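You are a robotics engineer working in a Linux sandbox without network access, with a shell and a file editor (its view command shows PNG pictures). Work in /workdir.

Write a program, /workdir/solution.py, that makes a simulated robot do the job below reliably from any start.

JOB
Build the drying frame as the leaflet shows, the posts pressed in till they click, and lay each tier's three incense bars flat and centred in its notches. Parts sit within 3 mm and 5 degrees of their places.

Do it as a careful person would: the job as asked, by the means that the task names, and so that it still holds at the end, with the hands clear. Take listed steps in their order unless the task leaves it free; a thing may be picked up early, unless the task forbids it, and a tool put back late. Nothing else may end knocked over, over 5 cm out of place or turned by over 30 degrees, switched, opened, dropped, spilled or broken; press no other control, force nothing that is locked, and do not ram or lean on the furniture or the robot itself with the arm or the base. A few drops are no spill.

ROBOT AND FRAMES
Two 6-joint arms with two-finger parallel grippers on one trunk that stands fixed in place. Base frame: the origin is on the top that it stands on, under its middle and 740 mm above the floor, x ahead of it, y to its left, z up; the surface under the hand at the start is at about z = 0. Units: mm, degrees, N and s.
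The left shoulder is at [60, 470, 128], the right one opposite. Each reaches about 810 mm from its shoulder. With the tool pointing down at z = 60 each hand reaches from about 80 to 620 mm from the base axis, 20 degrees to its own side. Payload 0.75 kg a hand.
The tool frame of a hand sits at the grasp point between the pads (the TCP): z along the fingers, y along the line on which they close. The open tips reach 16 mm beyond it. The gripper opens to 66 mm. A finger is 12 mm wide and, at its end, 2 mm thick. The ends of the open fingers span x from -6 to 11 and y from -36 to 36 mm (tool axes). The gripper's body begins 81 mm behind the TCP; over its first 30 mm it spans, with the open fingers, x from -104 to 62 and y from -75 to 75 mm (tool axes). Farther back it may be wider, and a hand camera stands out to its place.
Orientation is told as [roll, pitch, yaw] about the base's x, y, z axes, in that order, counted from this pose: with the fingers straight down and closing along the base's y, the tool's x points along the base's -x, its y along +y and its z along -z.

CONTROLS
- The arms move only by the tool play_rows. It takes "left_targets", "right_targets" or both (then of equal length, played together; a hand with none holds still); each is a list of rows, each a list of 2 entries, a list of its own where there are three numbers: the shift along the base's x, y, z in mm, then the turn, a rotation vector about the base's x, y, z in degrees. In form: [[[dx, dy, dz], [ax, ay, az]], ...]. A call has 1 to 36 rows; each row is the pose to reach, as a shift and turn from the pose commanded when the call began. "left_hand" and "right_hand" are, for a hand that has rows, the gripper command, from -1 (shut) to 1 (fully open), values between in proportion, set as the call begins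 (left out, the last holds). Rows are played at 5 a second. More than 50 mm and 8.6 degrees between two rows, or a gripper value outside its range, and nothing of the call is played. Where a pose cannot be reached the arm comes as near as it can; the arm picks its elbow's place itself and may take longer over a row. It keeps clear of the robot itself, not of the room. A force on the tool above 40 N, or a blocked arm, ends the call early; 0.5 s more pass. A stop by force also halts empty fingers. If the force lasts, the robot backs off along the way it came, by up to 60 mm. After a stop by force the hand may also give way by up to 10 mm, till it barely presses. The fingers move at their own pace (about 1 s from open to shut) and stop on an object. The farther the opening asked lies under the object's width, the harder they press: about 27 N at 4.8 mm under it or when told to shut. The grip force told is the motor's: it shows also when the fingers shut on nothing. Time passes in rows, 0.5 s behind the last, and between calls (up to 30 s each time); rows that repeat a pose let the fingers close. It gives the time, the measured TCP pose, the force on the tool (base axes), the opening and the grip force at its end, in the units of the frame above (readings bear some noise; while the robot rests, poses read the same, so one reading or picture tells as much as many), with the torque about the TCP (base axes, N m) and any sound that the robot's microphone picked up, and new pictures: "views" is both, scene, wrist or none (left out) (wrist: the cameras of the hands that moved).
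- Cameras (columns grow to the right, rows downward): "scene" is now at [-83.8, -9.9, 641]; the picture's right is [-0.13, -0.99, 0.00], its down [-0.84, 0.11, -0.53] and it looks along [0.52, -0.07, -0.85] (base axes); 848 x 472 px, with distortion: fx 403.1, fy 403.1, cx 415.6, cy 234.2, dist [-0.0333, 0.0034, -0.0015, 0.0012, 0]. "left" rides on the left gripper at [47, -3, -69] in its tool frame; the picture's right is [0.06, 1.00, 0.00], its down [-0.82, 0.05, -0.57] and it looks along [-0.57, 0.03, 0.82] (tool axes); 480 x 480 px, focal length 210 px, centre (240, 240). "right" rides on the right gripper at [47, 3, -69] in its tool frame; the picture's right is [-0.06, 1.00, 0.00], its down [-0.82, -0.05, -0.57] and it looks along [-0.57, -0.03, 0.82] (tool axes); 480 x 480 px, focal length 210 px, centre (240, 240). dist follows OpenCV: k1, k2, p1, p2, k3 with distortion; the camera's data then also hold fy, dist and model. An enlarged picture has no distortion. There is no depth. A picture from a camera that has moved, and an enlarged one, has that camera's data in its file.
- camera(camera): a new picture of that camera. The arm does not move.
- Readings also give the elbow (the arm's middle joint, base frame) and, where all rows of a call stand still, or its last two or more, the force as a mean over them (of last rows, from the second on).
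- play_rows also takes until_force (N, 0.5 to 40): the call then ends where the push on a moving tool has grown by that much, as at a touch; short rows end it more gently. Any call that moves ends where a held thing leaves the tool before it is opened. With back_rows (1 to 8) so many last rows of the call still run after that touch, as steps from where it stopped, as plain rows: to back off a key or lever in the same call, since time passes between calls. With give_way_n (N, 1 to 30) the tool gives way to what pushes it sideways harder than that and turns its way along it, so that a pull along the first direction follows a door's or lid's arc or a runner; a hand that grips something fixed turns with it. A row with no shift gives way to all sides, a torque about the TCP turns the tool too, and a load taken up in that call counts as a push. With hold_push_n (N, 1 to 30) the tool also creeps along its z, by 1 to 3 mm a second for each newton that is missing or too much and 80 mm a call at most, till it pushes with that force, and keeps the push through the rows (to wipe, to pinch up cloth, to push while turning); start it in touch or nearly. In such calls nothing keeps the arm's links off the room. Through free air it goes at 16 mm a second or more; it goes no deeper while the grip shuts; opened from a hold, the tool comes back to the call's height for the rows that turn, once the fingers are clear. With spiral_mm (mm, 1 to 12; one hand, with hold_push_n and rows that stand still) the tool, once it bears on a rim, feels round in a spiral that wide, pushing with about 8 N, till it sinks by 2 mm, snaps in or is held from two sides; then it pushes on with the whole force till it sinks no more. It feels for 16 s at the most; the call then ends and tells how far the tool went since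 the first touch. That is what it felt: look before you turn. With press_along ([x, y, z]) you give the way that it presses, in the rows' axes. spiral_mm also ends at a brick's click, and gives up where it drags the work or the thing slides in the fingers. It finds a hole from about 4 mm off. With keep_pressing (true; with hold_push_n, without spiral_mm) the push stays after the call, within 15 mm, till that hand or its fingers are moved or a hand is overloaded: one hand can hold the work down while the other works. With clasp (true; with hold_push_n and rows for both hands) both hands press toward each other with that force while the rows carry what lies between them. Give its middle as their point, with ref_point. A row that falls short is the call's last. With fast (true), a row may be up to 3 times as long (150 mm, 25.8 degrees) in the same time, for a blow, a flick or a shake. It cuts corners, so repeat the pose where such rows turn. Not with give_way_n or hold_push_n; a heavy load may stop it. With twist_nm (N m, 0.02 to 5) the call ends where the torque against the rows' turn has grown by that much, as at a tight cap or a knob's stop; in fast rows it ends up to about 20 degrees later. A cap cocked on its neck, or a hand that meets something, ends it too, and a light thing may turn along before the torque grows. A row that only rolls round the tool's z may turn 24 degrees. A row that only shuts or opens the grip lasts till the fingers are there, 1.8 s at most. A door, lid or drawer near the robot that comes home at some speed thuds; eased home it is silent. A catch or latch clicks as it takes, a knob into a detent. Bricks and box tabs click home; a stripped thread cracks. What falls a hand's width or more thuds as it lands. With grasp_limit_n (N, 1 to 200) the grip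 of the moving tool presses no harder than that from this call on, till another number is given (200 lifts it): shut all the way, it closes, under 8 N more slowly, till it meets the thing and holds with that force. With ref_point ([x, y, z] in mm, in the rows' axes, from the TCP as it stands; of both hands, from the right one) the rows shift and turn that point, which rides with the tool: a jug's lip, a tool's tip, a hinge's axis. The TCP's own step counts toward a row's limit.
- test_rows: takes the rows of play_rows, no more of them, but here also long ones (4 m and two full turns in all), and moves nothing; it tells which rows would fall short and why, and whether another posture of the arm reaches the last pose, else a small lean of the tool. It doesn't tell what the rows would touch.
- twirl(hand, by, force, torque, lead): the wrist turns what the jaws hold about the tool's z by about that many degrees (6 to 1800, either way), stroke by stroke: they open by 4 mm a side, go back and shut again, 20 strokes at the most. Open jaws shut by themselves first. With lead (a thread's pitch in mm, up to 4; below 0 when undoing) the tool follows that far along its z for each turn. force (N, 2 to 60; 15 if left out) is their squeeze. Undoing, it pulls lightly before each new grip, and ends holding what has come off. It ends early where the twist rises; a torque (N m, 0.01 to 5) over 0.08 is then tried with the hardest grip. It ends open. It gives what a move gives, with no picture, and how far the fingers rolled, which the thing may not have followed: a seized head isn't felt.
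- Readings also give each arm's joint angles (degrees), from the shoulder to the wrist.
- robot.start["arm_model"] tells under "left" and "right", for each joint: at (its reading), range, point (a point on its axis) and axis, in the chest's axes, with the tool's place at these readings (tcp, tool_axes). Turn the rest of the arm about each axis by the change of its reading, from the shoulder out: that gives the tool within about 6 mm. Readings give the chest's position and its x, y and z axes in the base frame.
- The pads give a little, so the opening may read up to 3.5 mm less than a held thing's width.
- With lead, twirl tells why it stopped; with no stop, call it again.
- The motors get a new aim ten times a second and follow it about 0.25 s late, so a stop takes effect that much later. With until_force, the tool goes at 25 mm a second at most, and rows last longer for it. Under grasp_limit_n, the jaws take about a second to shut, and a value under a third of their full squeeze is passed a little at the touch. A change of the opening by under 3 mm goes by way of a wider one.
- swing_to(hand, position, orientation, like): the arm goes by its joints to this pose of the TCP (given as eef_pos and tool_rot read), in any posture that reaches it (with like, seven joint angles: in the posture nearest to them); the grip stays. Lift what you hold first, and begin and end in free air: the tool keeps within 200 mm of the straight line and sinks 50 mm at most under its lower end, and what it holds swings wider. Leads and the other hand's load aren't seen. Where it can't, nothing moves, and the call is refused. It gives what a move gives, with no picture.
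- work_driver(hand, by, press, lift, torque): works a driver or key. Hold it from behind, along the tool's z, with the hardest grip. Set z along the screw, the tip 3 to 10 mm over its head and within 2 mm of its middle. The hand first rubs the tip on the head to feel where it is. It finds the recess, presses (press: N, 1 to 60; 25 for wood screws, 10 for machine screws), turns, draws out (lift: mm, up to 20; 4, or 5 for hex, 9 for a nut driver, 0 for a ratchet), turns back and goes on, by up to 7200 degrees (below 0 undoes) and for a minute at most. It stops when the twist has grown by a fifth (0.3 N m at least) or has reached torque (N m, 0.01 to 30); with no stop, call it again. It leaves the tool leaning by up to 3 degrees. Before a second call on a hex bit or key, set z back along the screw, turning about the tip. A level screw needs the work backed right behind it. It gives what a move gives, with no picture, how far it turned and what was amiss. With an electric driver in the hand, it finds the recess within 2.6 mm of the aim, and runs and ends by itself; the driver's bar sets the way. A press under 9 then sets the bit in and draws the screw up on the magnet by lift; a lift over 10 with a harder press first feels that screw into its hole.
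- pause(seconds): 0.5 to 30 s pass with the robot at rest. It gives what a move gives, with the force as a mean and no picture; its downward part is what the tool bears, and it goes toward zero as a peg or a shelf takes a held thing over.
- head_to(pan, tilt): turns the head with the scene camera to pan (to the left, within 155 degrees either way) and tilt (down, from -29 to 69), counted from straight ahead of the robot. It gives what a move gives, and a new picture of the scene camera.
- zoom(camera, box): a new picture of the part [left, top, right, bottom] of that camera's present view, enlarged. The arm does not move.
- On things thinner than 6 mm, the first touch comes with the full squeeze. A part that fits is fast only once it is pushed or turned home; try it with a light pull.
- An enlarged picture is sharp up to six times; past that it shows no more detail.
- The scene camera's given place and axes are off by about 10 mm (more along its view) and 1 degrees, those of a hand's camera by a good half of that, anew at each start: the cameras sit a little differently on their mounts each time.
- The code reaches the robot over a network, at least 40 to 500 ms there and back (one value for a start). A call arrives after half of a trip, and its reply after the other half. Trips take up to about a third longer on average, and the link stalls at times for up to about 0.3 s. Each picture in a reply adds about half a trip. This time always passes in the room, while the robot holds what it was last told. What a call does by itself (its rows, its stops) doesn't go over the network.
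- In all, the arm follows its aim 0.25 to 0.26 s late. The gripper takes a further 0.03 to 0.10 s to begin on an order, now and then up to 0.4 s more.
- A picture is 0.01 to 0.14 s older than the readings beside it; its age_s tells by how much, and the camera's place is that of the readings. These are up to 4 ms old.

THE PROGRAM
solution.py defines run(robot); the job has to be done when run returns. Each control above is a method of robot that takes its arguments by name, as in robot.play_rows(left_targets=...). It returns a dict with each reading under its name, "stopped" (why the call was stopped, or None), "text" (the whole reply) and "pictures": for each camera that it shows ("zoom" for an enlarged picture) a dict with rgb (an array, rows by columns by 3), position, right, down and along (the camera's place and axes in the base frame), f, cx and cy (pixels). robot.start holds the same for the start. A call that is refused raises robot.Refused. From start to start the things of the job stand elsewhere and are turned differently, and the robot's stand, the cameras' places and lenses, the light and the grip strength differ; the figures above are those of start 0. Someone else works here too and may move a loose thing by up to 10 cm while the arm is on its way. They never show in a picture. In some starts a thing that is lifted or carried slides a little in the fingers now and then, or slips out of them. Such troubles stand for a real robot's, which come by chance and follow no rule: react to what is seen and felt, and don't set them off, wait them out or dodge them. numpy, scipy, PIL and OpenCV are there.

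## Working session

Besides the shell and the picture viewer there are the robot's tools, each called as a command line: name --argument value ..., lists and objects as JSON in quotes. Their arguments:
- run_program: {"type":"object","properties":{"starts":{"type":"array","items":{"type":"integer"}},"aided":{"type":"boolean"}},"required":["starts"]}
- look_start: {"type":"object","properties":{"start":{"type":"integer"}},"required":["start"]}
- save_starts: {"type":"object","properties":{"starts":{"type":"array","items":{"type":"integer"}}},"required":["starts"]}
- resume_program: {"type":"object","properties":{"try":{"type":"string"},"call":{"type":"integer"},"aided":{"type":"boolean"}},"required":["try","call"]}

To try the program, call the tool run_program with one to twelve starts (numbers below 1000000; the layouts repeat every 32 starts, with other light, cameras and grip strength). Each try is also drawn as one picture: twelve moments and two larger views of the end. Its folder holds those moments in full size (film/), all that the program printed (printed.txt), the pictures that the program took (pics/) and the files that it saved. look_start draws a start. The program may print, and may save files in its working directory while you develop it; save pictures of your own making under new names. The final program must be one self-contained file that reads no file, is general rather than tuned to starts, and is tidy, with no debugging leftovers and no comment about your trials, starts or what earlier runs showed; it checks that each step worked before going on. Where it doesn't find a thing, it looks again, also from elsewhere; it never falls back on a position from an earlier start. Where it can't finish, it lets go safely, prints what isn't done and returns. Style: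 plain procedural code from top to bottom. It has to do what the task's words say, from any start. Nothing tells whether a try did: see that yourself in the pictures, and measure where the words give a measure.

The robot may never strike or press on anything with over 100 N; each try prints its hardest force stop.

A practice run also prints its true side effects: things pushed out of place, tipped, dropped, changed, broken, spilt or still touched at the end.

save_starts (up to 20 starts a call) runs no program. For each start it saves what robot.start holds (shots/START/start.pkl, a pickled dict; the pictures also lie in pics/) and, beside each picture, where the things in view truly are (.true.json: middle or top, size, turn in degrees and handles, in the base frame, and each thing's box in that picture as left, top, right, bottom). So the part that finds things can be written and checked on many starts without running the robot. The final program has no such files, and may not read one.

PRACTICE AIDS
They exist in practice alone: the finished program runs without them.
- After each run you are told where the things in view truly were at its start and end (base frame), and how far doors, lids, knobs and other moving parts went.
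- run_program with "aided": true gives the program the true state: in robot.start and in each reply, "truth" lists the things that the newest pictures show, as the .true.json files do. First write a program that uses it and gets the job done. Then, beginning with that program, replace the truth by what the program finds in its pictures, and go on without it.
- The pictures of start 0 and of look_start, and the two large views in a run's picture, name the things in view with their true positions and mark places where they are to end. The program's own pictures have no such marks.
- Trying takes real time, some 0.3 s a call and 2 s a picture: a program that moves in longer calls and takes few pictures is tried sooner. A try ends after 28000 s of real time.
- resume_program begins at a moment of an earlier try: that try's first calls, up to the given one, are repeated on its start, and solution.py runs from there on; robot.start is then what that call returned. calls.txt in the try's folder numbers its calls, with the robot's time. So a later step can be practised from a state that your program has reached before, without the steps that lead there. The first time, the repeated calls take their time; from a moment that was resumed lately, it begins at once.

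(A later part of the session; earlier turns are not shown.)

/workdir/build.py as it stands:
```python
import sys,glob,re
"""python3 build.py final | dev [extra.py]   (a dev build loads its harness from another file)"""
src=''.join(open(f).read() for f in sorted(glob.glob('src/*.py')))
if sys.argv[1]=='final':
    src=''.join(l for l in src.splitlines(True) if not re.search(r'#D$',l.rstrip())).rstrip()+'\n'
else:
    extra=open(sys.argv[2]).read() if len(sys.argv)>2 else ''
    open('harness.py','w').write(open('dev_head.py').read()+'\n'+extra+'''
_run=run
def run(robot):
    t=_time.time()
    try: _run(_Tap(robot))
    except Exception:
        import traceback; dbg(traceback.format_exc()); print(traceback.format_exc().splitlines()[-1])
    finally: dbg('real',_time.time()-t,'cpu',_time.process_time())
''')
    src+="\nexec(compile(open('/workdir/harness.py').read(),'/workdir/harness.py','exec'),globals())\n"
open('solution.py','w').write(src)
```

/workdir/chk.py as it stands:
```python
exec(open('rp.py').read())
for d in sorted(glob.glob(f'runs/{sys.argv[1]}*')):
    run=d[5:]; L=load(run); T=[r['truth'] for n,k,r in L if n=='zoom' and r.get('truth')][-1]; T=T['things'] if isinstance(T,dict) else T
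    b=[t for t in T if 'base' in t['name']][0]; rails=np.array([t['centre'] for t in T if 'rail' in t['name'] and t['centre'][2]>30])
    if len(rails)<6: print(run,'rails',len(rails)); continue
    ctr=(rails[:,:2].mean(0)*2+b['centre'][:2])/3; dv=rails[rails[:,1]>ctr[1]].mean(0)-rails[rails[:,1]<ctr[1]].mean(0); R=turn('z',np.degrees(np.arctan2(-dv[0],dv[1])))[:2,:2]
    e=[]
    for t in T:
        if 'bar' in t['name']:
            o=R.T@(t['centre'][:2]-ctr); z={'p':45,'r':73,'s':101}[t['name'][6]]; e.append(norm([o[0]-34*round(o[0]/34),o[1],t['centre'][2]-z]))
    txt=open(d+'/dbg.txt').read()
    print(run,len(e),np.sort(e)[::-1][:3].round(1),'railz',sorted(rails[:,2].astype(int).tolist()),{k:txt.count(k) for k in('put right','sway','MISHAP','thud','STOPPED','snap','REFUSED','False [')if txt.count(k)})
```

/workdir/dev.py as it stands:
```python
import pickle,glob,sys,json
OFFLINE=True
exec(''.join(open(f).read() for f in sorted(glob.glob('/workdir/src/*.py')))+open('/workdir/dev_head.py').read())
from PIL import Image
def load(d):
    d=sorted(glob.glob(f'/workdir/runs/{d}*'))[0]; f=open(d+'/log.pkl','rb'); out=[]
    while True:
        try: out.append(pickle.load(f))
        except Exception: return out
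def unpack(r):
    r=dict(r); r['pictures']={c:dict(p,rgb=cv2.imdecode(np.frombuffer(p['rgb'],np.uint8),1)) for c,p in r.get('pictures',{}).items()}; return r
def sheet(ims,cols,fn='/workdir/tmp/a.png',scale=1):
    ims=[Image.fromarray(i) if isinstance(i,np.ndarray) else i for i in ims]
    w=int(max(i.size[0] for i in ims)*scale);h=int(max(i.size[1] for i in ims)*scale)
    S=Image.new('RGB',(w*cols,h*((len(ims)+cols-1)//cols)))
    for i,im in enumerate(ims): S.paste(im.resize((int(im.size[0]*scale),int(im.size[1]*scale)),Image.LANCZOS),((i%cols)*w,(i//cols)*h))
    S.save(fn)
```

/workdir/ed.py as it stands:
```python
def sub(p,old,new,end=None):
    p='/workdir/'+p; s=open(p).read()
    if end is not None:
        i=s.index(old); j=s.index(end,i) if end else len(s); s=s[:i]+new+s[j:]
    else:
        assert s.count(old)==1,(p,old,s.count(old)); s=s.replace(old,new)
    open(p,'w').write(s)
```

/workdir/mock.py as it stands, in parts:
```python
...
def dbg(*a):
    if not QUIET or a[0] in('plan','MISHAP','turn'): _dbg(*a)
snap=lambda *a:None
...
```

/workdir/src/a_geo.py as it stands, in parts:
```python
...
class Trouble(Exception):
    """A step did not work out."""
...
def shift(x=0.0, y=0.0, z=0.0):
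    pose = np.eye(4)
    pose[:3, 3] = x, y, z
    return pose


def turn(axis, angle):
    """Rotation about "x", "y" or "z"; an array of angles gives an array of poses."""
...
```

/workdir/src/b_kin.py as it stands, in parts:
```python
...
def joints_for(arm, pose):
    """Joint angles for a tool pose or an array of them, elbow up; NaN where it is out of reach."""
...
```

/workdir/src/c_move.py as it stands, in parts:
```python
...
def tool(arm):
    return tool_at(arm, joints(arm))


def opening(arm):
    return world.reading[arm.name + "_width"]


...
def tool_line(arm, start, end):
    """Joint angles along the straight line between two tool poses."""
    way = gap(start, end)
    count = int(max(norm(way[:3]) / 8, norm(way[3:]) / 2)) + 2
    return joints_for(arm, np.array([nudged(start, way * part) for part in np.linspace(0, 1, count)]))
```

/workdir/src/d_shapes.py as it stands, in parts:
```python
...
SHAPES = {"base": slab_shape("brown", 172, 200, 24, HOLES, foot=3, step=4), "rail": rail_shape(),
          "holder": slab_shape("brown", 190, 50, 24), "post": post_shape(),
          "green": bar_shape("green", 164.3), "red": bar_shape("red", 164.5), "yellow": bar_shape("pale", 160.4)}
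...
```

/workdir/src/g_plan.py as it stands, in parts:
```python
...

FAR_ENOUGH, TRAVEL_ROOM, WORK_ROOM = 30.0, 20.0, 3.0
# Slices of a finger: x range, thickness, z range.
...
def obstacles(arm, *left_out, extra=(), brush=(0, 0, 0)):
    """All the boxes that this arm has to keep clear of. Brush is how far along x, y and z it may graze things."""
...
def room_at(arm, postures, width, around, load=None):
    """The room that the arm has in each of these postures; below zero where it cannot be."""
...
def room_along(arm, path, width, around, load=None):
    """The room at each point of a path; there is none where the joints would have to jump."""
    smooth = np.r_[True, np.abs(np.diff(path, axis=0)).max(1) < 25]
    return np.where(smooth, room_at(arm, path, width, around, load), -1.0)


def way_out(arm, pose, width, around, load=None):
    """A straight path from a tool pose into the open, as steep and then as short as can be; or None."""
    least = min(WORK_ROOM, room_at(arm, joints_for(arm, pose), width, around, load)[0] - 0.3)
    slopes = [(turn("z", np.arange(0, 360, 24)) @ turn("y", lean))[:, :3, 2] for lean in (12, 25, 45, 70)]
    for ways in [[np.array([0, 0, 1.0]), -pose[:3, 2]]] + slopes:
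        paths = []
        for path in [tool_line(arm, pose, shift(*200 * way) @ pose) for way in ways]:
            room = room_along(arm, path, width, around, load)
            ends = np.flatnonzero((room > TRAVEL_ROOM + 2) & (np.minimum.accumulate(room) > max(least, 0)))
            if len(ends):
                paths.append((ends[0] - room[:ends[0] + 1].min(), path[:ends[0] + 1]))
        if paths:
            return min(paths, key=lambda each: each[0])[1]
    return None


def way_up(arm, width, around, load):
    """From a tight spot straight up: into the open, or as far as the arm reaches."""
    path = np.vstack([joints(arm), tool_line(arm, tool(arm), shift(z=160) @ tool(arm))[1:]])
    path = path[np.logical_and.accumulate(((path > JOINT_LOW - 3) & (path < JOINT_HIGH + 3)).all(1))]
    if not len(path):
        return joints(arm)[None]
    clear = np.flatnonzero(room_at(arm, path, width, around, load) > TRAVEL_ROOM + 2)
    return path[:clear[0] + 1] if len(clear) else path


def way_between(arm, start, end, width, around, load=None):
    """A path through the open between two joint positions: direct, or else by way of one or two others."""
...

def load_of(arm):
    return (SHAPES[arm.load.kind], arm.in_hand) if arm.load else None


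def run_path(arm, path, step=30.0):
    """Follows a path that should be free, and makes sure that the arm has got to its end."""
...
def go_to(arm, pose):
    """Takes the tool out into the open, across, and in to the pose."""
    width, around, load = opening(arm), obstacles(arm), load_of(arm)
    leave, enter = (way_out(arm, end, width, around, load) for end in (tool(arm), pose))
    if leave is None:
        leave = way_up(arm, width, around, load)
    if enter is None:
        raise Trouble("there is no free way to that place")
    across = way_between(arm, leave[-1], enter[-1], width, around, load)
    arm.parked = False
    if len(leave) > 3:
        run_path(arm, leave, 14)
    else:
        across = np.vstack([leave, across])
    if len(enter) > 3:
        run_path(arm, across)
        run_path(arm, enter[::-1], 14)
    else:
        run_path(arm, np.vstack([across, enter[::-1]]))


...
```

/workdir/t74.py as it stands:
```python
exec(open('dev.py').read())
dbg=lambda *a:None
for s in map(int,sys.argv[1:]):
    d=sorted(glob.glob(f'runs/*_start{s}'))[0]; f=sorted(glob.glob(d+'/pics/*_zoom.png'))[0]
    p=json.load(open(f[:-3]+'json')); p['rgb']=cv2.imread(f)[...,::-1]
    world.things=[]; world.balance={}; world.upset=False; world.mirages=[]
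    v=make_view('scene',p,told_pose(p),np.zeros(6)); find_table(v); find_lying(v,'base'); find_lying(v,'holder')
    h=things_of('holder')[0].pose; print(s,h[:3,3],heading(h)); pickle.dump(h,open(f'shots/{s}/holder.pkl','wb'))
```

View /workdir/tmp/a.png

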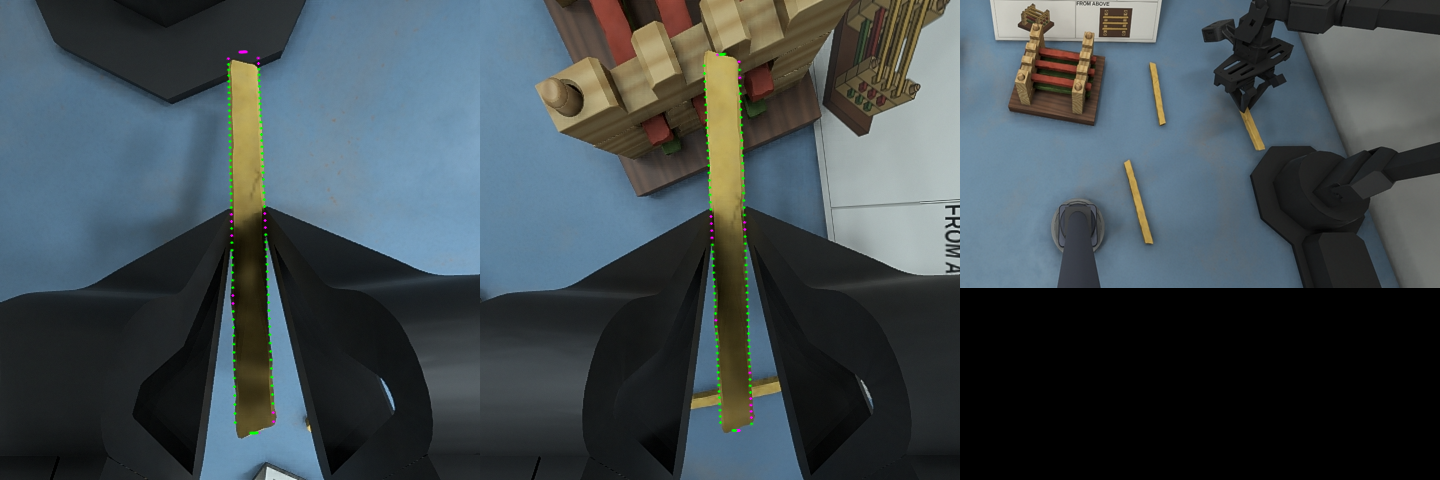

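```bash
cd /workdir; python3 - <<'E'
from ed import sub
p='src/g_plan.py'
sub(p,'''FAR_ENOUGH, TRAVEL_ROOM, WORK_ROOM = 30.0, 20.0, 3.0''','''FAR_ENOUGH, TRAVEL_ROOM, WORK_ROOM, SWIVEL_ROOM = 30.0, 20.0, 3.0, 35.0''')
sub(p,'''def way_out(arm, pose, width, around, load=None):
    """A straight path from a tool pose into the open, as steep and then as short as can be; or None."""
''','''def way_out(arm, pose, width, around, load, wide_load):
    """A straight path from a tool pose into the open, as steep and then as short as can be; or None."""
''')
sub(p,'''shift(*200 * way) @ pose) for way in ways]:
            room = room_along(arm, path, width, around, load)
            ends = np.flatnonzero((room > TRAVEL_ROOM + 2) & (np.minimum.accumulate(room) > max(least, 0)))
''','''shift(*230 * way) @ pose) for way in ways]:
            room = room_along(arm, path, width, around, load)
            in_the_open = (room_at(arm, path, width, around, wide_load) if load else room) > TRAVEL_ROOM + 2
            ends = np.flatnonzero(in_the_open & (np.minimum.accumulate(room) > max(least, 0)))
''')
sub(p,'''def load_of(arm):
    return (SHAPES[arm.load.kind], arm.in_hand) if arm.load else None
''','''def load_of(arm, swivel=0.0):
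    """The held part, widened by how far its ends may stray if it swivels between the pads."""
    if not arm.load:
        return None
    strays = swivel * np.abs(np.cross([1, 0, 0], arm.in_hand[1, :3]))
    return Record(size=SHAPES[arm.load.kind].size + 2 * strays), arm.in_hand
''')
sub(p,'''    width, around, load = opening(arm), obstacles(arm), load_of(arm)
    leave, enter = (way_out(arm, end, width, around, load) for end in (tool(arm), pose))
    if leave is None:
''','''    width, around = opening(arm), obstacles(arm)
    for load in (load_of(arm, SWIVEL_ROOM), load_of(arm)):
        leave, enter = (way_out(arm, end, width, around, load_of(arm), load) for end in (tool(arm), pose))
        if leave is not None and enter is not None:
            break
        dbg("narrow", leave is None, enter is None, bool(load))  #D
    if leave is None:
''')
E
grep -n "load_of\|way_out" src/*.py mock*.py inject.py; sed -i "s/a\[0\] in('plan','MISHAP','turn')/a[0] in('plan','MISHAP','turn','narrow')/" mock.py; cat inject.py; cat mock4.py | head -50
```

```text
src/g_plan.py:83:def way_out(arm, pose, width, around, load, wide_load):
src/g_plan.py:135:def load_of(arm, swivel=0.0):
src/g_plan.py:155:    for load in (load_of(arm, SWIVEL_ROOM), load_of(arm)):
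src/g_plan.py:156:        leave, enter = (way_out(arm, end, width, around, load_of(arm), load) for end in (tool(arm), pose))
inject.py:10:            if room_along(arm,line,opening(arm),obstacles(arm),load_of(arm)).min()>8: follow(arm,line); onward=None; break
# ---- practice only: lets parts fall on purpose
DROP_P=globals().get('DROP_P',0.5); STOP_AFTER=globals().get('STOP_AFTER',None); SEED=globals().get('SEED',0); DROP_MAX=globals().get('DROP_MAX',2)
_inj=Record(rng=None,armed=None,count={})
_pick0,_run_path0,_aim0,_adv0=pick,run_path,aim,advance
def _drop(arm,onward=None):
    _inj.armed=None; rng=_inj.rng; thing=arm.load
    if onward is not None and rng.random()<0.5:
        for _ in range(10):
            T=nudged(tool(arm),np.r_[0,0,rng.uniform(0,25),rng.normal(size=2)*16,0]); line=tool_line(arm,tool(arm),T)
            if room_along(arm,line,opening(arm),obstacles(arm),load_of(arm)).min()>8: follow(arm,line); onward=None; break
    dbg('INJECT',thing.kind,(tool(arm)@arm.in_hand)[:3,3],(tool(arm)@arm.in_hand)[2,:3])
    arm.load=None; poses=[arm.command]*2
    if onward is not None and len(onward): poses=[nudged(arm.command,gap(tool(arm),T)) for T in tool_at(arm,onward[1::2][:3])] or poses
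    play(arm,poses,**{arm.name+'_hand':float((opening(arm)+8)/33-1)})
    play(arm,[arm.command]*2); set_grip(arm,0); arm.load=thing; play(arm,[arm.command]*3)
    dbg('INJECT still held')
def pick(plan):
    _pick0(plan)
    if _inj.rng is None: _inj.rng=np.random.default_rng(int(abs(world.robot.start['left_eef_pos'][0])*10)+SEED)
    _inj.armed=None
    if plan.in_frame and _inj.count.get(_inj.step,0)<DROP_MAX and _inj.rng.random()<(DROP_P(*_inj.step) if callable(DROP_P) else DROP_P):
        _inj.count[_inj.step]=_inj.count.get(_inj.step,0)+1
        _inj.armed=_inj.rng.choice(['carry','hover','lift'],p=[.8,.13,.07])
        if _inj.armed=='lift': _drop(plan.arm)
def run_path(arm,path,step=30.0):
    if arm.load and _inj.armed=='carry' and step==30 and len(path)>4:
        k=int(_inj.rng.uniform(0.05,1)*len(path))+1
        _run_path0(arm,path[:k]); _drop(arm,path[k:]); path=path[k-1:]
    _run_path0(arm,path,step)
def aim(arm,slot):
    if _inj.armed is not None: _drop(arm)
    return _aim0(arm,slot)
def advance():
    _inj.step=(steps_left() or [None])[0]
    if _inj.step and STOP_AFTER is not None and (_inj.step[1]>STOP_AFTER if STOP_AFTER>=0 else _inj.step[0]!='post'): return True
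    return _adv0()
exec(open('mock.py').read().split("if __name__=='__main__':\n    for s in map(int,sys.argv[1:]):\n        setup")[0])
# a post that has rolled up against something: can it be brought into the frame?
LOG=[]; import os
def dbg(*a):
    if a[0] in('plan','MISHAP'): LOG.append(a[1] if a[0]=='plan' else 'M:'+str(a[1]))
_print=print
def print(*a,**k):
    if a[0]!='Mishap:': _print(*a,**k)
MOST_MISHAPS=1
n=int(sys.argv[1])
for s in map(int,sys.argv[2:]):
  rng=np.random.default_rng(s)
  for trial in range(n):
    setup(s); t=time.time(); LOG.clear(); world.mirages=[]
    P=things_of('post'); k=rng.integers(4); slots=slots_of('post')
    order=[0,1,2,3]; rest=[p for p in P[1:]]
    for p,j in zip(rest,[j for j in order if j!=k]):
        if j<k: p.slot=slots[j]; p.pose=world.base.pose@slots[j]
    p=P[0]; p.foot_known=False; H=things_of('holder')[0].pose[:2,3]; B=world.base.pose[:2,3]
    poses,halves=obstacles(world.arms[0],p); boxes=list(zip(poses[1:],halves[1:]))
    while True:
        c=H+(B-H)*rng.uniform(0,1.2)+rng.normal(size=2)*60; T=shift(*c,6)@turn('z',rng.uniform(0,360))
        if separations('post',T[None],boxes)[0]>0.2: break
    way=rng.choice([-1,1])
    for _ in range(200):   # rolls on till it lies against things
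        opts=[T@shift(0,way*1.0),T@shift(54)@turn('z',-way*1.0)@shift(-54),T@shift(-54)@turn('z',way*1.0)@shift(54)]
        ok=np.flatnonzero(separations('post',np.array(opts),boxes)>0.1)
        if not len(ok): break
        T=opts[ok[0]]
    p.pose=T; res='ok'
    if os.environ.get('ONLY') and f'{s}/{trial}' not in os.environ['ONLY'].split(): continue
    try:
        for m in range(14):
            if p.slot is not None: break
            persist(advance)
        else: res='LOOP'
    except Trouble as e: res='FAIL'
    print(s,trial,k,T[:2,3].round(),round(heading(T)),'gap',separations('post',T[None],boxes)[0].round(1),res,' '.join(LOG[:12]),f'{time.time()-t:.0f}s',flush=True)
    if res!='ok': pickle.dump({k:v for k,v in world.__dict__.items() if k!='robot'},open(f'tmp/case_{s}_{trial}.pkl','wb'))
```

save_starts --starts '[26,27,28,29,30,31]'

```text
shots/26: start.pkl, pics/000_scene.true.json, pics/000_right.true.json, pics/000_left.true.json
shots/27: start.pkl, pics/000_scene.true.json, pics/000_right.true.json, pics/000_left.true.json
shots/28: start.pkl, pics/000_scene.true.json, pics/000_right.true.json, pics/000_left.true.json
shots/29: start.pkl, pics/000_scene.true.json, pics/000_right.true.json, pics/000_left.true.json
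shots/30: start.pkl, pics/000_scene.true.json, pics/000_right.true.json, pics/000_left.true.json
shots/31: start.pkl, pics/000_scene.true.json, pics/000_right.true.json, pics/000_left.true.json
```

```bash
cd /workdir; python3 build.py dev; python3 t74.py 26 27 28 29 30 31 2>&1 | tail -7; (python3 mock.py 16 17 18 19 20 21 22 23 24 25 26 27 28 29 30 31 > tmp/o1.txt 2>&1 & python3 mock.py 0 1 2 3 4 5 6 7 8 9 10 11 12 13 14 15 > tmp/o2.txt 2>&1; wait); cat tmp/o2.txt tmp/o1.txt | grep -v "] plan\|is built" | cut -c1-150
```

```text
26 [376.89 332.69  12.  ] 1.0322194710941572
27 [349.41 344.72  12.  ] -1.062802757726829
28 [469.68 278.56  12.  ] 26.483360862641593
29 [413.15 283.62  12.  ] 156.73782756423142
30 [379.29 314.91  12.  ] 24.042523956463544
31 [411.06 343.16  12.  ] 0.3038547169655665
0 calls 335 cpu 28.29316520690918
1 calls 347 cpu 25.782297372817993
2 calls 352 cpu 33.96249556541443
3 calls 346 cpu 32.94254398345947
4 calls 351 cpu 24.074830293655396
5 calls 353 cpu 29.231038808822632
6 calls 332 cpu 32.465465784072876
7 calls 332 cpu 35.59733295440674
8 calls 371 cpu 35.52423906326294
9 calls 335 cpu 29.51919460296631
10 calls 343 cpu 28.180089473724365
11 calls 359 cpu 32.5587215423584
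12 calls 346 cpu 33.39415097236633
13 calls 365 cpu 26.299017906188965
14 calls 350 cpu 31.838146209716797
15 calls 336 cpu 37.47063875198364
16 calls 346 cpu 33.90513491630554
17 calls 337 cpu 31.492810249328613
[0 798.6] narrow True False True
[0 798.6] narrow True False True
18 calls 334 cpu 31.263628005981445
19 calls 367 cpu 31.677867650985718
[0 703.6] narrow True False True
[0 703.6] narrow True False True
20 calls 329 cpu 25.0984103679657
21 calls 337 cpu 31.061295747756958
22 calls 355 cpu 32.887051582336426
23 calls 365 cpu 34.071911573410034
24 calls 340 cpu 29.612316608428955
25 calls 331 cpu 29.139917612075806
26 calls 350 cpu 31.009222745895386
27 calls 331 cpu 26.193904161453247
28 calls 351 cpu 29.465417623519897
29 calls 338 cpu 27.58348035812378
30 calls 345 cpu 28.87065100669861
31 calls 341 cpu 37.01455473899841
```

```bash
cd /workdir; python3 - <<'E'
from ed import sub
p='src/g_plan.py'
s=open(p).read()
a=s.index('def way_out('); b=s.index('def way_up(')
s=s[:a]+'''def load_of(arm, swivel=0.0):
    """The held part, widened by how far its ends may stray if it swivels between the pads."""
    if not arm.load:
        return None
    strays = swivel * np.abs(np.cross([1, 0, 0], arm.in_hand[1, :3]))
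    return Record(size=SHAPES[arm.load.kind].size + 2 * strays), arm.in_hand


def way_out(arm, pose, width, around):
    """A straight path from a tool pose into the open, as steep and then as short as can be; or None."""
    least = min(WORK_ROOM, room_at(arm, joints_for(arm, pose), width, around, load_of(arm))[0] - 0.3)
    slopes = [(turn("z", np.arange(0, 360, 24)) @ turn("y", lean))[:, :3, 2] for lean in (12, 25, 45, 70)]
    for swivel, ways in product((SWIVEL_ROOM, 0) if arm.load else (0,), [[np.eye(3)[2], -pose[:3, 2]]] + slopes):
        paths = []
        for path in [tool_line(arm, pose, shift(*230 * way) @ pose) for way in ways]:
            room = room_along(arm, path, width, around, load_of(arm))
            spare = room_at(arm, path, width, around, load_of(arm, swivel)) if swivel else room
            ends = np.flatnonzero((spare > TRAVEL_ROOM + 2) & (np.minimum.accumulate(room) > max(least, 0)))
            if len(ends):
                paths.append((ends[0] - room[:ends[0] + 1].min(), path[:ends[0] + 1]))
        if paths:
            return min(paths, key=lambda each: each[0])[1]
    return None


'''+s[b:]
a=s.rindex('def load_of('); b=s.index('def run_path(')
s=s[:a]+s[b:]
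a=s.index('    width, around = opening(arm), obstacles(arm)\n    for load in'); b=s.index('    arm.parked = False')
s=s[:a]+'''    width, around, load = opening(arm), obstacles(arm), load_of(arm, SWIVEL_ROOM)
    leave, enter = (way_out(arm, end, width, around) for end in (tool(arm), pose))
    if leave is None:
        leave = way_up(arm, width, around, load)
    if enter is None:
        raise Trouble("there is no free way to that place")
    if room_at(arm, [leave[-1], enter[-1]], width, around, load).min() < TRAVEL_ROOM:
        dbg("narrow", room_at(arm, [leave[-1], enter[-1]], width, around, load), bool(load))  #D
        load = load_of(arm)
    across = way_between(arm, leave[-1], enter[-1], width, around, load)
'''+s[b:]
open(p,'w').write(s)
E
sed -n 78,185p src/g_plan.py | grep -n "def \|load" | head -40; python3 build.py dev; (python3 mock.py 18 27 > tmp/o1.txt 2>&1 & python3 mock.py 20 24 > tmp/o2.txt 2>&1; wait); cat tmp/o2.txt tmp/o1.txt | grep -v "] plan\|is built" | cut -c1-150
```

```text
3:    return np.where(smooth, room_at(arm, path, width, around, load), -1.0)
6:def load_of(arm, swivel=0.0):
8:    if not arm.load:
11:    return Record(size=SHAPES[arm.load.kind].size + 2 * strays), arm.in_hand
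14:def way_out(arm, pose, width, around):
16:    least = min(WORK_ROOM, room_at(arm, joints_for(arm, pose), width, around, load_of(arm))[0] - 0.3)
18:    for swivel, ways in product((SWIVEL_ROOM, 0) if arm.load else (0,), [[np.eye(3)[2], -pose[:3, 2]]] + slopes):
21:            room = room_along(arm, path, width, around, load_of(arm))
22:            spare = room_at(arm, path, width, around, load_of(arm, swivel)) if swivel else room
31:def way_up(arm, width, around, load):
37:    clear = np.flatnonzero(room_at(arm, path, width, around, load) > TRAVEL_ROOM + 2)
41:def way_between(arm, start, end, width, around, load=None):
43:    def free(one, other):
44:        return room_along(arm, joint_line(one, other), width, around, load).min() >= least
46:    least = min(TRAVEL_ROOM, room_at(arm, start, width, around, load)[0] - 1)
53:    vias = list(vias[room_at(arm, vias, width, around, load) >= FAR_ENOUGH])
66:def run_path(arm, path, step=30.0):
75:def go_to(arm, pose):
77:    width, around, load = opening(arm), obstacles(arm), load_of(arm, SWIVEL_ROOM)
80:        leave = way_up(arm, width, around, load)
83:    if room_at(arm, [leave[-1], enter[-1]], width, around, load).min() < TRAVEL_ROOM:
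84:        dbg("narrow", room_at(arm, [leave[-1], enter[-1]], width, around, load), bool(load))  #D
85:        load = load_of(arm)
86:    across = way_between(arm, leave[-1], enter[-1], width, around, load)
99:def park(*arms):
106:def go_straight(arm, pose, step=12.0, free=True):
20 calls 330 cpu 27.237276792526245
24 calls 340 cpu 37.977614879608154
[0 798.6] narrow [-1.   25.96] True
18 calls 335 cpu 26.497145652770996
27 calls 331 cpu 37.58228874206543
```

run_program --starts '[187,184,186,183,178,180]' --aided true

```text
start 187: the program ran to its end; ended at 1235 s after 560 calls; force stops 0; side effects: none; picture: runs/039_start187/film.png
truly, at the start (base frame, mm): drying frame base middle [319.0, 42.0, 12.0], turned -101.0 degrees; notched rail middle [330.0, 253.0, 14.0], turned -172.0 degrees; notched rail middle [292.0, -127.0, 14.0], turned -13.0 degrees; fresh pine bar middle [296.0, 413.0, 6.0], turned 165.0 degrees; fresh pine bar middle [56.0, 127.0, 6.0], turned -91.0 degrees; fresh pine bar middle [127.0, 202.0, 6.0], turned -79.0 degrees; notched rail middle [309.0, 197.0, 14.0], turned 3.0 degrees; notched rail middle [8.0, -242.0, 14.0], turned -117.0 degrees; fresh rose bar middle [105.0, 1.0, 6.0], turned -92.0 degrees; fresh rose bar middle [151.0, 12.0, 6.0], turned -88.0 degrees; fresh rose bar middle [188.0, -81.0, 6.0], turned -87.0 degrees; notched rail middle [49.0, 337.0, 14.0], turned -168.0 degrees; notched rail middle [310.0, -244.0, 14.0], turned 0.0 degrees; fresh sandalwood bar middle [54.0, -122.0, 6.0], turned 11.0 degrees; fresh sandalwood bar middle [183.0, -355.0, 6.0], turned 30.0 degrees; fresh sandalwood bar middle [295.0, -193.0, 6.0], turned -179.0 degrees
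truly, at the end (base frame, mm): drying frame base middle [318.0, 43.0, 12.0], turned -101.0 degrees; notched rail middle [330.0, 101.0, 38.0], turned 169.0 degrees; notched rail middle [306.0, -16.0, 94.0], turned 169.0 degrees; fresh pine bar middle [286.0, 48.0, 45.0], turned -101.0 degrees; fresh pine bar middle [352.0, 36.0, 45.0], turned -101.0 degrees; fresh pine bar middle [318.0, 42.0, 45.0], turned -101.0 degrees; notched rail middle [330.0, 102.0, 66.0], turned -11.0 degrees; notched rail middle [307.0, -16.0, 66.0], turned 169.0 degrees; fresh rose bar middle [319.0, 43.0, 73.0], turned -101.0 degrees; fresh rose bar middle [285.0, 49.0, 73.0], turned -101.0 degrees; fresh rose bar middle [352.0, 35.0, 73.0], turned 79.0 degrees; notched rail middle [330.0, 102.0, 94.0], turned 169.0 degrees; notched rail middle [307.0, -15.0, 38.0], turned -11.0 degrees; fresh sandalwood bar middle [318.0, 44.0, 101.0], turned -101.0 degrees; fresh sandalwood bar middle [351.0, 38.0, 101.0], turned -101.0 degrees; fresh sandalwood bar middle [285.0, 50.0, 101.0], turned -101.0 degrees
Mishap: the rail is not where it was
The frame is built and filled.

start 184: the program ran to its end; ended at 1444 s after 553 calls; force stops 0; side effects: none; picture: runs/039_start184/film.png
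truly, at the start (base frame, mm): drying frame base middle [354.0, -42.0, 12.0], turned -95.0 degrees; notched rail middle [344.0, 103.0, 14.0], turned -6.0 degrees; notched rail middle [366.0, -191.0, 14.0], turned 2.0 degrees; fresh pine bar middle [102.0, 219.0, 6.0], turned 1.0 degrees; fresh pine bar middle [159.0, 88.0, 6.0], turned -176.0 degrees; fresh pine bar middle [318.0, 360.0, 6.0], turned 165.0 degrees; notched rail middle [387.0, 179.0, 14.0], turned -5.0 degrees; notched rail middle [365.0, -239.0, 14.0], turned -4.0 degrees; fresh rose bar middle [109.0, -51.0, 6.0], turned -102.0 degrees; fresh rose bar middle [165.0, -31.0, 6.0], turned -83.0 degrees; fresh rose bar middle [211.0, -39.0, 6.0], turned -93.0 degrees; notched rail middle [126.0, 323.0, 14.0], turned 26.0 degrees; notched rail middle [336.0, -305.0, 14.0], turned 1.0 degrees; fresh sandalwood bar middle [77.0, -210.0, 6.0], turned -150.0 degrees; fresh sandalwood bar middle [317.0, -406.0, 6.0], turned -157.0 degrees; fresh sandalwood bar middle [202.0, -276.0, 6.0], turned -99.0 degrees
truly, at the end (base frame, mm): drying frame base middle [354.0, -42.0, 12.0], turned -95.0 degrees; notched rail middle [360.0, 17.0, 66.0], turned 175.0 degrees; notched rail middle [349.0, -102.0, 94.0], turned 175.0 degrees; fresh pine bar middle [355.0, -44.0, 45.0], turned -95.0 degrees; fresh pine bar middle [388.0, -45.0, 45.0], turned 85.0 degrees; fresh pine bar middle [322.0, -40.0, 45.0], turned -95.0 degrees; notched rail middle [360.0, 17.0, 38.0], turned -5.0 degrees; notched rail middle [349.0, -102.0, 66.0], turned 175.0 degrees; fresh rose bar middle [389.0, -46.0, 73.0], turned 85.0 degrees; fresh rose bar middle [354.0, -42.0, 73.0], turned 85.0 degrees; fresh rose bar middle [321.0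, -39.0, 73.0], turned -95.0 degrees; notched rail middle [360.0, 18.0, 94.0], turned -5.0 degrees; notched rail middle [349.0, -102.0, 38.0], turned -5.0 degrees; fresh sandalwood bar middle [321.0, -40.0, 101.0], turned 85.0 degrees; fresh sandalwood bar middle [387.0, -45.0, 101.0], turned 85.0 degrees; fresh sandalwood bar middle [354.0, -42.0, 101.0], turned -96.0 degrees
The frame is built and filled.

start 186: the program ran to its end; ended at 1304 s after 578 calls; force stops 0; side effects: none; picture: runs/039_start186/film.png
truly, at the start (base frame, mm): drying frame base middle [353.0, 11.0, 12.0], turned -87.0 degrees; notched rail middle [295.0, 433.0, 14.0], turned 28.0 degrees; notched rail middle [355.0, -176.0, 14.0], turned 31.0 degrees; fresh pine bar middle [64.0, 135.0, 6.0], turned 163.0 degrees; fresh pine bar middle [120.0, 332.0, 6.0], turned 178.0 degrees; fresh pine bar middle [207.0, 188.0, 6.0], turned -110.0 degrees; notched rail middle [346.0, 237.0, 14.0], turned -162.0 degrees; notched rail middle [46.0, -236.0, 14.0], turned -122.0 degrees; fresh rose bar middle [51.0, 254.0, 6.0], turned -170.0 degrees; fresh rose bar middle [163.0, 4.0, 6.0], turned -84.0 degrees; fresh rose bar middle [216.0, 6.0, 6.0], turned -93.0 degrees; notched rail middle [587.0, 412.0, 14.0], turned 96.0 degrees; notched rail middle [271.0, -349.0, 14.0], turned -25.0 degrees; fresh sandalwood bar middle [124.0, -201.0, 6.0], turned -88.0 degrees; fresh sandalwood bar middle [184.0, -177.0, 6.0], turned -101.0 degrees; fresh sandalwood bar middle [251.0, -196.0, 6.0], turned -88.0 degrees
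truly, at the end (base frame, mm): drying frame base middle [353.0, 11.0, 12.0], turned -87.0 degrees; notched rail middle [350.0, 71.0, 94.0], turned 4.0 degrees; notched rail middle [357.0, -48.0, 38.0], turned 3.0 degrees; fresh pine bar middle [321.0, 9.0, 45.0], turned -87.0 degrees; fresh pine bar middle [387.0, 13.0, 45.0], turned 94.0 degrees; fresh pine bar middle [354.0, 11.0, 45.0], turned 93.0 degrees; notched rail middle [350.0, 71.0, 38.0], turned 3.0 degrees; notched rail middle [357.0, -49.0, 66.0], turned 3.0 degrees; fresh rose bar middle [321.0, 8.0, 73.0], turned 94.0 degrees; fresh rose bar middle [353.0, 12.0, 73.0], turned -87.0 degrees; fresh rose bar middle [387.0, 13.0, 73.0], turned -87.0 degrees; notched rail middle [350.0, 71.0, 66.0], turned 3.0 degrees; notched rail middle [357.0, -48.0, 94.0], turned 3.0 degrees; fresh sandalwood bar middle [319.0, 10.0, 101.0], turned 94.0 degrees; fresh sandalwood bar middle [354.0, 12.0, 101.0], turned 94.0 degrees; fresh sandalwood bar middle [388.0, 14.0, 101.0], turned -87.0 degrees
The frame is built and filled.

start 183: the program ran to its end; ended at 1742 s after 669 calls; force stops 0; side effects: none; picture: runs/039_start183/film.png
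truly, at the start (base frame, mm): drying frame base middle [419.0, -48.0, 12.0], turned -179.0 degrees; notched rail middle [387.0, 92.0, 14.0], turned 12.0 degrees; notched rail middle [402.0, -184.0, 14.0], turned -169.0 degrees; fresh pine bar middle [135.0, 122.0, 6.0], turned -79.0 degrees; fresh pine bar middle [209.0, 287.0, 6.0], turned 14.0 degrees; fresh pine bar middle [287.0, 155.0, 6.0], turned -90.0 degrees; notched rail middle [395.0, 158.0, 14.0], turned -5.0 degrees; notched rail middle [360.0, -381.0, 14.0], turned -79.0 degrees; fresh rose bar middle [185.0, -4.0, 6.0], turned -91.0 degrees; fresh rose bar middle [247.0, 31.0, 6.0], turned 88.0 degrees; fresh rose bar middle [290.0, -60.0, 6.0], turned -90.0 degrees; notched rail middle [442.0, 243.0, 14.0], turned 4.0 degrees; notched rail middle [586.0, -306.0, 14.0], turned -170.0 degrees; fresh sandalwood bar middle [95.0, -98.0, 6.0], turned -91.0 degrees; fresh sandalwood bar middle [157.0, -244.0, 6.0], turned -108.0 degrees; fresh sandalwood bar middle [238.0, -251.0, 6.0], turned -88.0 degrees
truly, at the end (base frame, mm): drying frame base middle [419.0, -52.0, 12.0], turned -179.0 degrees; notched rail middle [359.0, -53.0, 94.0], turned 91.0 degrees; notched rail middle [479.0, -50.0, 38.0], turned -89.0 degrees; fresh pine bar middle [419.0, -51.0, 45.0], turned -178.0 degrees; fresh pine bar middle [418.0, -19.0, 45.0], turned 1.0 degrees; fresh pine bar middle [417.0, -86.0, 45.0], turned 1.0 degrees; notched rail middle [359.0, -53.0, 66.0], turned -89.0 degrees; notched rail middle [359.0, -53.0, 38.0], turned 91.0 degrees; fresh rose bar middle [419.0, -52.0, 73.0], turned 0.0 degrees; fresh rose bar middle [420.0, -85.0, 73.0], turned -179.0 degrees; fresh rose bar middle [418.0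, -18.0, 73.0], turned 1.0 degrees; notched rail middle [478.0, -51.0, 66.0], turned -88.0 degrees; notched rail middle [479.0, -50.0, 94.0], turned -89.0 degrees; fresh sandalwood bar middle [419.0, -17.0, 101.0], turned -179.0 degrees; fresh sandalwood bar middle [420.0, -51.0, 101.0], turned 1.0 degrees; fresh sandalwood bar middle [421.0, -86.0, 101.0], turned -179.0 degrees
Mishap: the rail is not where it was
The frame is built and filled.

start 178: the program ran to its end; ended at 1323 s after 559 calls; force stops 0; side effects: none; picture: runs/039_start178/film.png
truly, at the start (base frame, mm): drying frame base middle [413.0, -26.0, 12.0], turned -87.0 degrees; notched rail middle [416.0, 149.0, 14.0], turned 26.0 degrees; notched rail middle [397.0, -178.0, 14.0], turned -8.0 degrees; fresh pine bar middle [144.0, 161.0, 6.0], turned -59.0 degrees; fresh pine bar middle [248.0, 155.0, 6.0], turned -93.0 degrees; fresh pine bar middle [294.0, 116.0, 6.0], turned -91.0 degrees; notched rail middle [639.0, 255.0, 14.0], turned 58.0 degrees; notched rail middle [430.0, -257.0, 14.0], turned -5.0 degrees; fresh rose bar middle [149.0, -40.0, 6.0], turned -89.0 degrees; fresh rose bar middle [217.0, -64.0, 6.0], turned -68.0 degrees; fresh rose bar middle [288.0, -134.0, 6.0], turned 98.0 degrees; notched rail middle [334.0, 354.0, 14.0], turned -167.0 degrees; notched rail middle [454.0, -401.0, 14.0], turned -172.0 degrees; fresh sandalwood bar middle [198.0, -245.0, 6.0], turned -90.0 degrees; fresh sandalwood bar middle [245.0, -322.0, 6.0], turned -92.0 degrees; fresh sandalwood bar middle [58.0, -158.0, 6.0], turned 69.0 degrees
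truly, at the end (base frame, mm): drying frame base middle [413.0, -26.0, 12.0], turned -88.0 degrees; notched rail middle [411.0, 34.0, 66.0], turned -177.0 degrees; notched rail middle [416.0, -86.0, 38.0], turned -178.0 degrees; fresh pine bar middle [414.0, -27.0, 45.0], turned 92.0 degrees; fresh pine bar middle [380.0, -28.0, 45.0], turned -88.0 degrees; fresh pine bar middle [449.0, -24.0, 45.0], turned -88.0 degrees; notched rail middle [410.0, 34.0, 94.0], turned 3.0 degrees; notched rail middle [416.0, -86.0, 66.0], turned 2.0 degrees; fresh rose bar middle [413.0, -26.0, 73.0], turned 93.0 degrees; fresh rose bar middle [379.0, -28.0, 73.0], turned 93.0 degrees; fresh rose bar middle [448.0, -24.0, 73.0], turned 93.0 degrees; notched rail middle [411.0, 33.0, 38.0], turned 3.0 degrees; notched rail middle [416.0, -86.0, 94.0], turned 2.0 degrees; fresh sandalwood bar middle [379.0, -28.0, 101.0], turned 92.0 degrees; fresh sandalwood bar middle [448.0, -25.0, 101.0], turned -88.0 degrees; fresh sandalwood bar middle [414.0, -26.0, 101.0], turned 93.0 degrees
The frame is built and filled.

start 180: the program ran to its end; ended at 1359 s after 573 calls; force stops 0; side effects: none; picture: runs/039_start180/film.png
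truly, at the start (base frame, mm): drying frame base middle [409.0, -42.0, 12.0], turned -88.0 degrees; notched rail middle [392.0, 96.0, 14.0], turned 2.0 degrees; notched rail middle [422.0, -186.0, 14.0], turned -178.0 degrees; fresh pine bar middle [135.0, 88.0, 6.0], turned -108.0 degrees; fresh pine bar middle [227.0, 193.0, 6.0], turned -73.0 degrees; fresh pine bar middle [286.0, 143.0, 6.0], turned -90.0 degrees; notched rail middle [430.0, 161.0, 14.0], turned -4.0 degrees; notched rail middle [507.0, -236.0, 14.0], turned 1.0 degrees; fresh rose bar middle [210.0, -58.0, 6.0], turned -91.0 degrees; fresh rose bar middle [251.0, -19.0, 6.0], turned -88.0 degrees; fresh rose bar middle [293.0, -43.0, 6.0], turned -92.0 degrees; notched rail middle [451.0, 391.0, 14.0], turned -32.0 degrees; notched rail middle [458.0, -329.0, 14.0], turned 18.0 degrees; fresh sandalwood bar middle [62.0, -185.0, 6.0], turned -174.0 degrees; fresh sandalwood bar middle [328.0, -324.0, 6.0], turned -97.0 degrees; fresh sandalwood bar middle [245.0, -256.0, 6.0], turned -116.0 degrees
truly, at the end (base frame, mm): drying frame base middle [409.0, -41.0, 12.0], turned -88.0 degrees; notched rail middle [406.0, 19.0, 94.0], turned -177.0 degrees; notched rail middle [411.0, -101.0, 66.0], turned -178.0 degrees; fresh pine bar middle [408.0, -42.0, 45.0], turned -88.0 degrees; fresh pine bar middle [375.0, -43.0, 45.0], turned 92.0 degrees; fresh pine bar middle [442.0, -40.0, 45.0], turned 93.0 degrees; notched rail middle [406.0, 18.0, 38.0], turned 2.0 degrees; notched rail middle [411.0, -102.0, 94.0], turned 2.0 degrees; fresh rose bar middle [409.0, -41.0, 73.0], turned -88.0 degrees; fresh rose bar middle [376.0, -42.0, 73.0], turned 92.0 degrees; fresh rose bar middle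 [444.0, -40.0, 73.0], turned -88.0 degrees; notched rail middle [407.0, 19.0, 66.0], turned -178.0 degrees; notched rail middle [411.0, -101.0, 38.0], turned -178.0 degrees; fresh sandalwood bar middle [375.0, -42.0, 101.0], turned -88.0 degrees; fresh sandalwood bar middle [409.0, -42.0, 101.0], turned -88.0 degrees; fresh sandalwood bar middle [444.0, -40.0, 101.0], turned 92.0 degrees
Mishap: the rail does not lie between the fingers as it should
The frame is built and filled.
```

```bash
cd /workdir; python3 chk.py 038; grep -H "narrow\|MISHAP\|SOUND.*thud\|STOPPED" runs/038*/dbg.txt | cut -c6-150
```

```text
grep: runs/038*/dbg.txt: No such file or directory
```

```bash
cd /workdir; ls runs | tail -8; python3 chk.py 039; grep -H "narrow\|MISHAP\|SOUND.*thud\|STOPPED\|Traceback" runs/039*/dbg.txt | cut -c6-150; tail -c 200 solution.py
```

```text
036_start31
037_start27
039_start178
039_start180
039_start183
039_start184
039_start186
039_start187
039_start178 9 [1.9 1.2 1. ] railz [38, 38, 66, 66, 94, 94] {'snap': 4, 'False [': 28}
039_start180 9 [1.3 1.3 1.3] railz [38, 38, 66, 66, 94, 94] {'MISHAP': 1, 'snap': 4, 'False [': 28}
039_start183 9 [2.7 1.4 1.4] railz [38, 38, 66, 66, 94, 94] {'put right': 3, 'sway': 4, 'MISHAP': 1, 'snap': 4, 'False [': 36}
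039_start184 9 [1.9 1.8 1.2] railz [38, 38, 66, 66, 94, 94] {'put right': 1, 'snap': 4, 'False [': 28}
039_start186 9 [2.  1.6 1.1] railz [38, 38, 66, 66, 94, 94] {'snap': 4, 'False [': 29}
039_start187 9 [2.  1.7 1.4] railz [38, 38, 66, 66, 94, 94] {'MISHAP': 1, 'snap': 4, 'False [': 28}
039_start180/dbg.txt:[303 725.1] MISHAP the rail does not lie between the fingers as it should
039_start183/dbg.txt:[516 1352.5] MISHAP the rail is not where it was
039_start187/dbg.txt:[191 416.8] MISHAP the rail is not where it was
 try:
        persist(let_go_safely)
    except Trouble:
        print("The hands could not be taken clear.")

exec(compile(open('/workdir/harness.py').read(),'/workdir/harness.py','exec'),globals())
```

```bash
cd /workdir; grep "plan\|MISHAP\|put right\|sway" runs/039_start183/dbg.txt | cut -c1-130 | head -70; echo; grep -B7 -A6 MISHAP runs/039_start180/dbg.txt | cut -c1-170
```

```text
[58 155.0] plan post left 1.30 [447.09 307.75  62.95] [ 47.39   0.   -10.08] [-0.79  0.    0.61] 36.00 True [ 63. -60.  52.]
[86 242.2] plan post left 0.43 [493.11 305.52  62.94] [50.69  0.   -6.49] [-0.97  0.    0.26] 36.00 True [-63. -60.  52.]
[113 308.5] plan post left 3.39 [539.32 303.21  62.92] [ 44.53   0.   -11.65] [-0.61  0.    0.79] 36.00 True [63. 60. 52.]
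[139 368.6] plan post left 0.80 [585.52 300.7   62.9 ] [48.64  0.   -9.03] [-0.87  0.    0.5 ] 36.00 True [-63.  60.  52.]
[166 438.8] plan rail right 0.72 [ 363.89 -387.84   14.  ] [20.5  0.   9. ] [ 0.  0. -1.] 46.00 True [  0. -60.  26.]
[192 505.1] plan rail right 3.81 [ 411.18 -192.01   14.  ] [27.08  0.   15.13] [-0.61  0.   -0.79] 46.00 True [ 0. 60. 26.]
[213 567.6] sway 4 [-1.83 -1.35 73.12 -1.24  1.35  0.44] [1.5, 2.1, 0.1]
[219 582.8] plan green right 1.13 [150.82 121.48   5.5 ] [-9.51  0.   12.99] [-0.26  0.   -0.97] 39.00 True [ 0.   0.  32.5]
[246 657.8] plan green left 7.44 [230.89 284.36   5.5 ] [25.03  0.   15.36] [ 0.5   0.   -0.87] 39.00 True [-34.    0.   32.5]
[282 743.7] put right [ 2.27 -0.    0.02  0.03 -0.09 -0.12] [ 0.16 -0.03  1.26  0.05  0.03 -0.08]
[287 754.7] plan green right 13.16 [304.22 151.12   5.5 ] [23.83  0.   12.81] [-0.38  0.   -0.92] 39.00 False [160.    0.    5.5]
[305 807.1] plan green right 3.50 [160.    0.    5.5] [-0.5  0.  12.5] [ 0.  0. -1.] 29.00 True [34.   0.  32.5]
[328 862.4] plan rail left 1.31 [412.83 151.26  14.  ] [-7.97  0.    8.86] [-0.5   0.   -0.87] 46.00 True [  0. -60.  54.]
[358 940.1] plan rail left 3.70 [462.22 234.81  14.  ] [27.96  0.   14.14] [-0.71  0.   -0.71] 46.00 True [ 0. 60. 54.]
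[379 1002.4] sway 4 [-1.32  1.85 39.47  1.58  1.52 -0.13] [2.6, -1.8, -0.1]
[385 1016.6] plan red right 0.67 [199.14  -5.66   5.5 ] [ 2.49  0.   12.99] [-0.26  0.   -0.97] 39.00 True [ 0.   0.  60.5]
[423 1114.7] put right [-2.44 -0.01  0.   -0.02 -0.07  0.06] [ 0.48  0.27  0.85  0.13 -0.07 -0.13]
[428 1128.0] plan red right 2.16 [261.39  27.64   5.5 ] [ 7.5  0.  12.5] [ 0.  0. -1.] 39.00 True [34.   0.  60.5]
[469 1222.4] plan red right 18.12 [302.22 -64.26   5.5 ] [-0.5  0.  12.5] [ 0.  0. -1.] 23.00 False [185.    0.    5.5]
[488 1274.3] plan red right 2.20 [185.    0.    5.5] [ 9.04  0.   12.89] [-0.13  0.   -0.99] 39.00 True [-34.    0.   60.5]
[513 1343.3] plan rail left 1.57 [402.54  84.49  14.  ] [24.83  0.   16.31] [-0.38  0.   -0.92] 46.00 True [  0. -60.  82.]
[516 1352.5] MISHAP the rail is not where it was
[524 1377.4] plan rail left 0.86 [351.24 160.1   14.  ] [-7.97  0.    8.86] [-0.5   0.   -0.87] 46.00 True [  0. -60.  82.]
[543 1432.0] sway 4 [-1.29  2.43 17.32  1.78  0.92 -0.12] [1.0, -1.8, 0.4]
[549 1445.5] plan rail right 3.69 [ 592.41 -319.15   14.  ] [-18.36   0.    11.61] [ 0.38  0.   -0.92] 46.00 True [ 0. 60. 82.]
[567 1494.1] sway 4 [-0.96 -1.95 21.86 -1.3   1.01 -0.02] [1.4, 1.7, 0.1]
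[573 1507.5] plan yellow right 0.67 [ 163.65 -245.95    5.5 ] [ 2.49  0.   12.99] [-0.26  0.   -0.97] 39.00 True [ 0.   0.  88.5]
[599 1573.4] plan yellow right 1.97 [ 245.2  -255.77    5.5 ] [ 7.5  0.  12.5] [ 0.  0. -1.] 39.00 True [34.   0.  88.5]
[624 1632.4] plan yellow right 3.55 [106.47 -97.96   5.5 ] [ 4.27  0.   14.54] [ 0.26  0.   -0.97] 39.00 True [-34.    0.   88.5]
[664 1728.1] put right [-2.01 -0.74  0.    0.   -0.02 -0.03] [ 0.5   1.43 -2.03  0.27 -0.09  0.15]

[294 706.2] plan rail left 0.51 [450.22 394.9   14.  ] [-9.17  0.    9.31] [-0.38  0.   -0.92] 46.00 True [ 0. 60. 54.]
[297 713.8] look rail [-1.75  0.36 -1.28 -0.06 -0.02  0.01] [1.] [151.] 1.00 0.96
[297 713.8] settle [ 1.62  0.48 21.38 -0.03 -0.12  0.11]
[298 716.4] settle [-1.78  0.97 -0.87  0.03  0.33  0.05]
[299 718.1] settle [ 0.77 -0.15 -0.87  0.11 -0.09  0.03]
[300 720.7] down [-0.32 -0.17 -0.58]
[302 723.5] shut 0.10 17.10 [ 0.01 -0.18 -0.34 -0.04  0.    0.03]
[303 725.1] MISHAP the rail does not lie between the fingers as it should
[305 729.0] find frame 1 [-0.07 -0.1   0.    0.    0.    0.01] [0.93]
[306 729.0] threaded [413.93 -97.97  66.  ] [0.] 0.00 0.00
[306 729.0] threaded [408.04  21.88  66.  ] [0.] 0.00 0.00
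[306 729.0] place rail 0 True [465.11 493.55  14.15] 158.48 -0.01 [0.99] 0.99 1.00
[306 729.0] place rail 0 True [414.34 538.62  12.99] 74.34 0.00 [0.08] 0.04 1.00
[306 729.0] place rail 90 True [468.49 496.44  10.75] 158.84 -0.00 [0.75] 0.75 1.00
```

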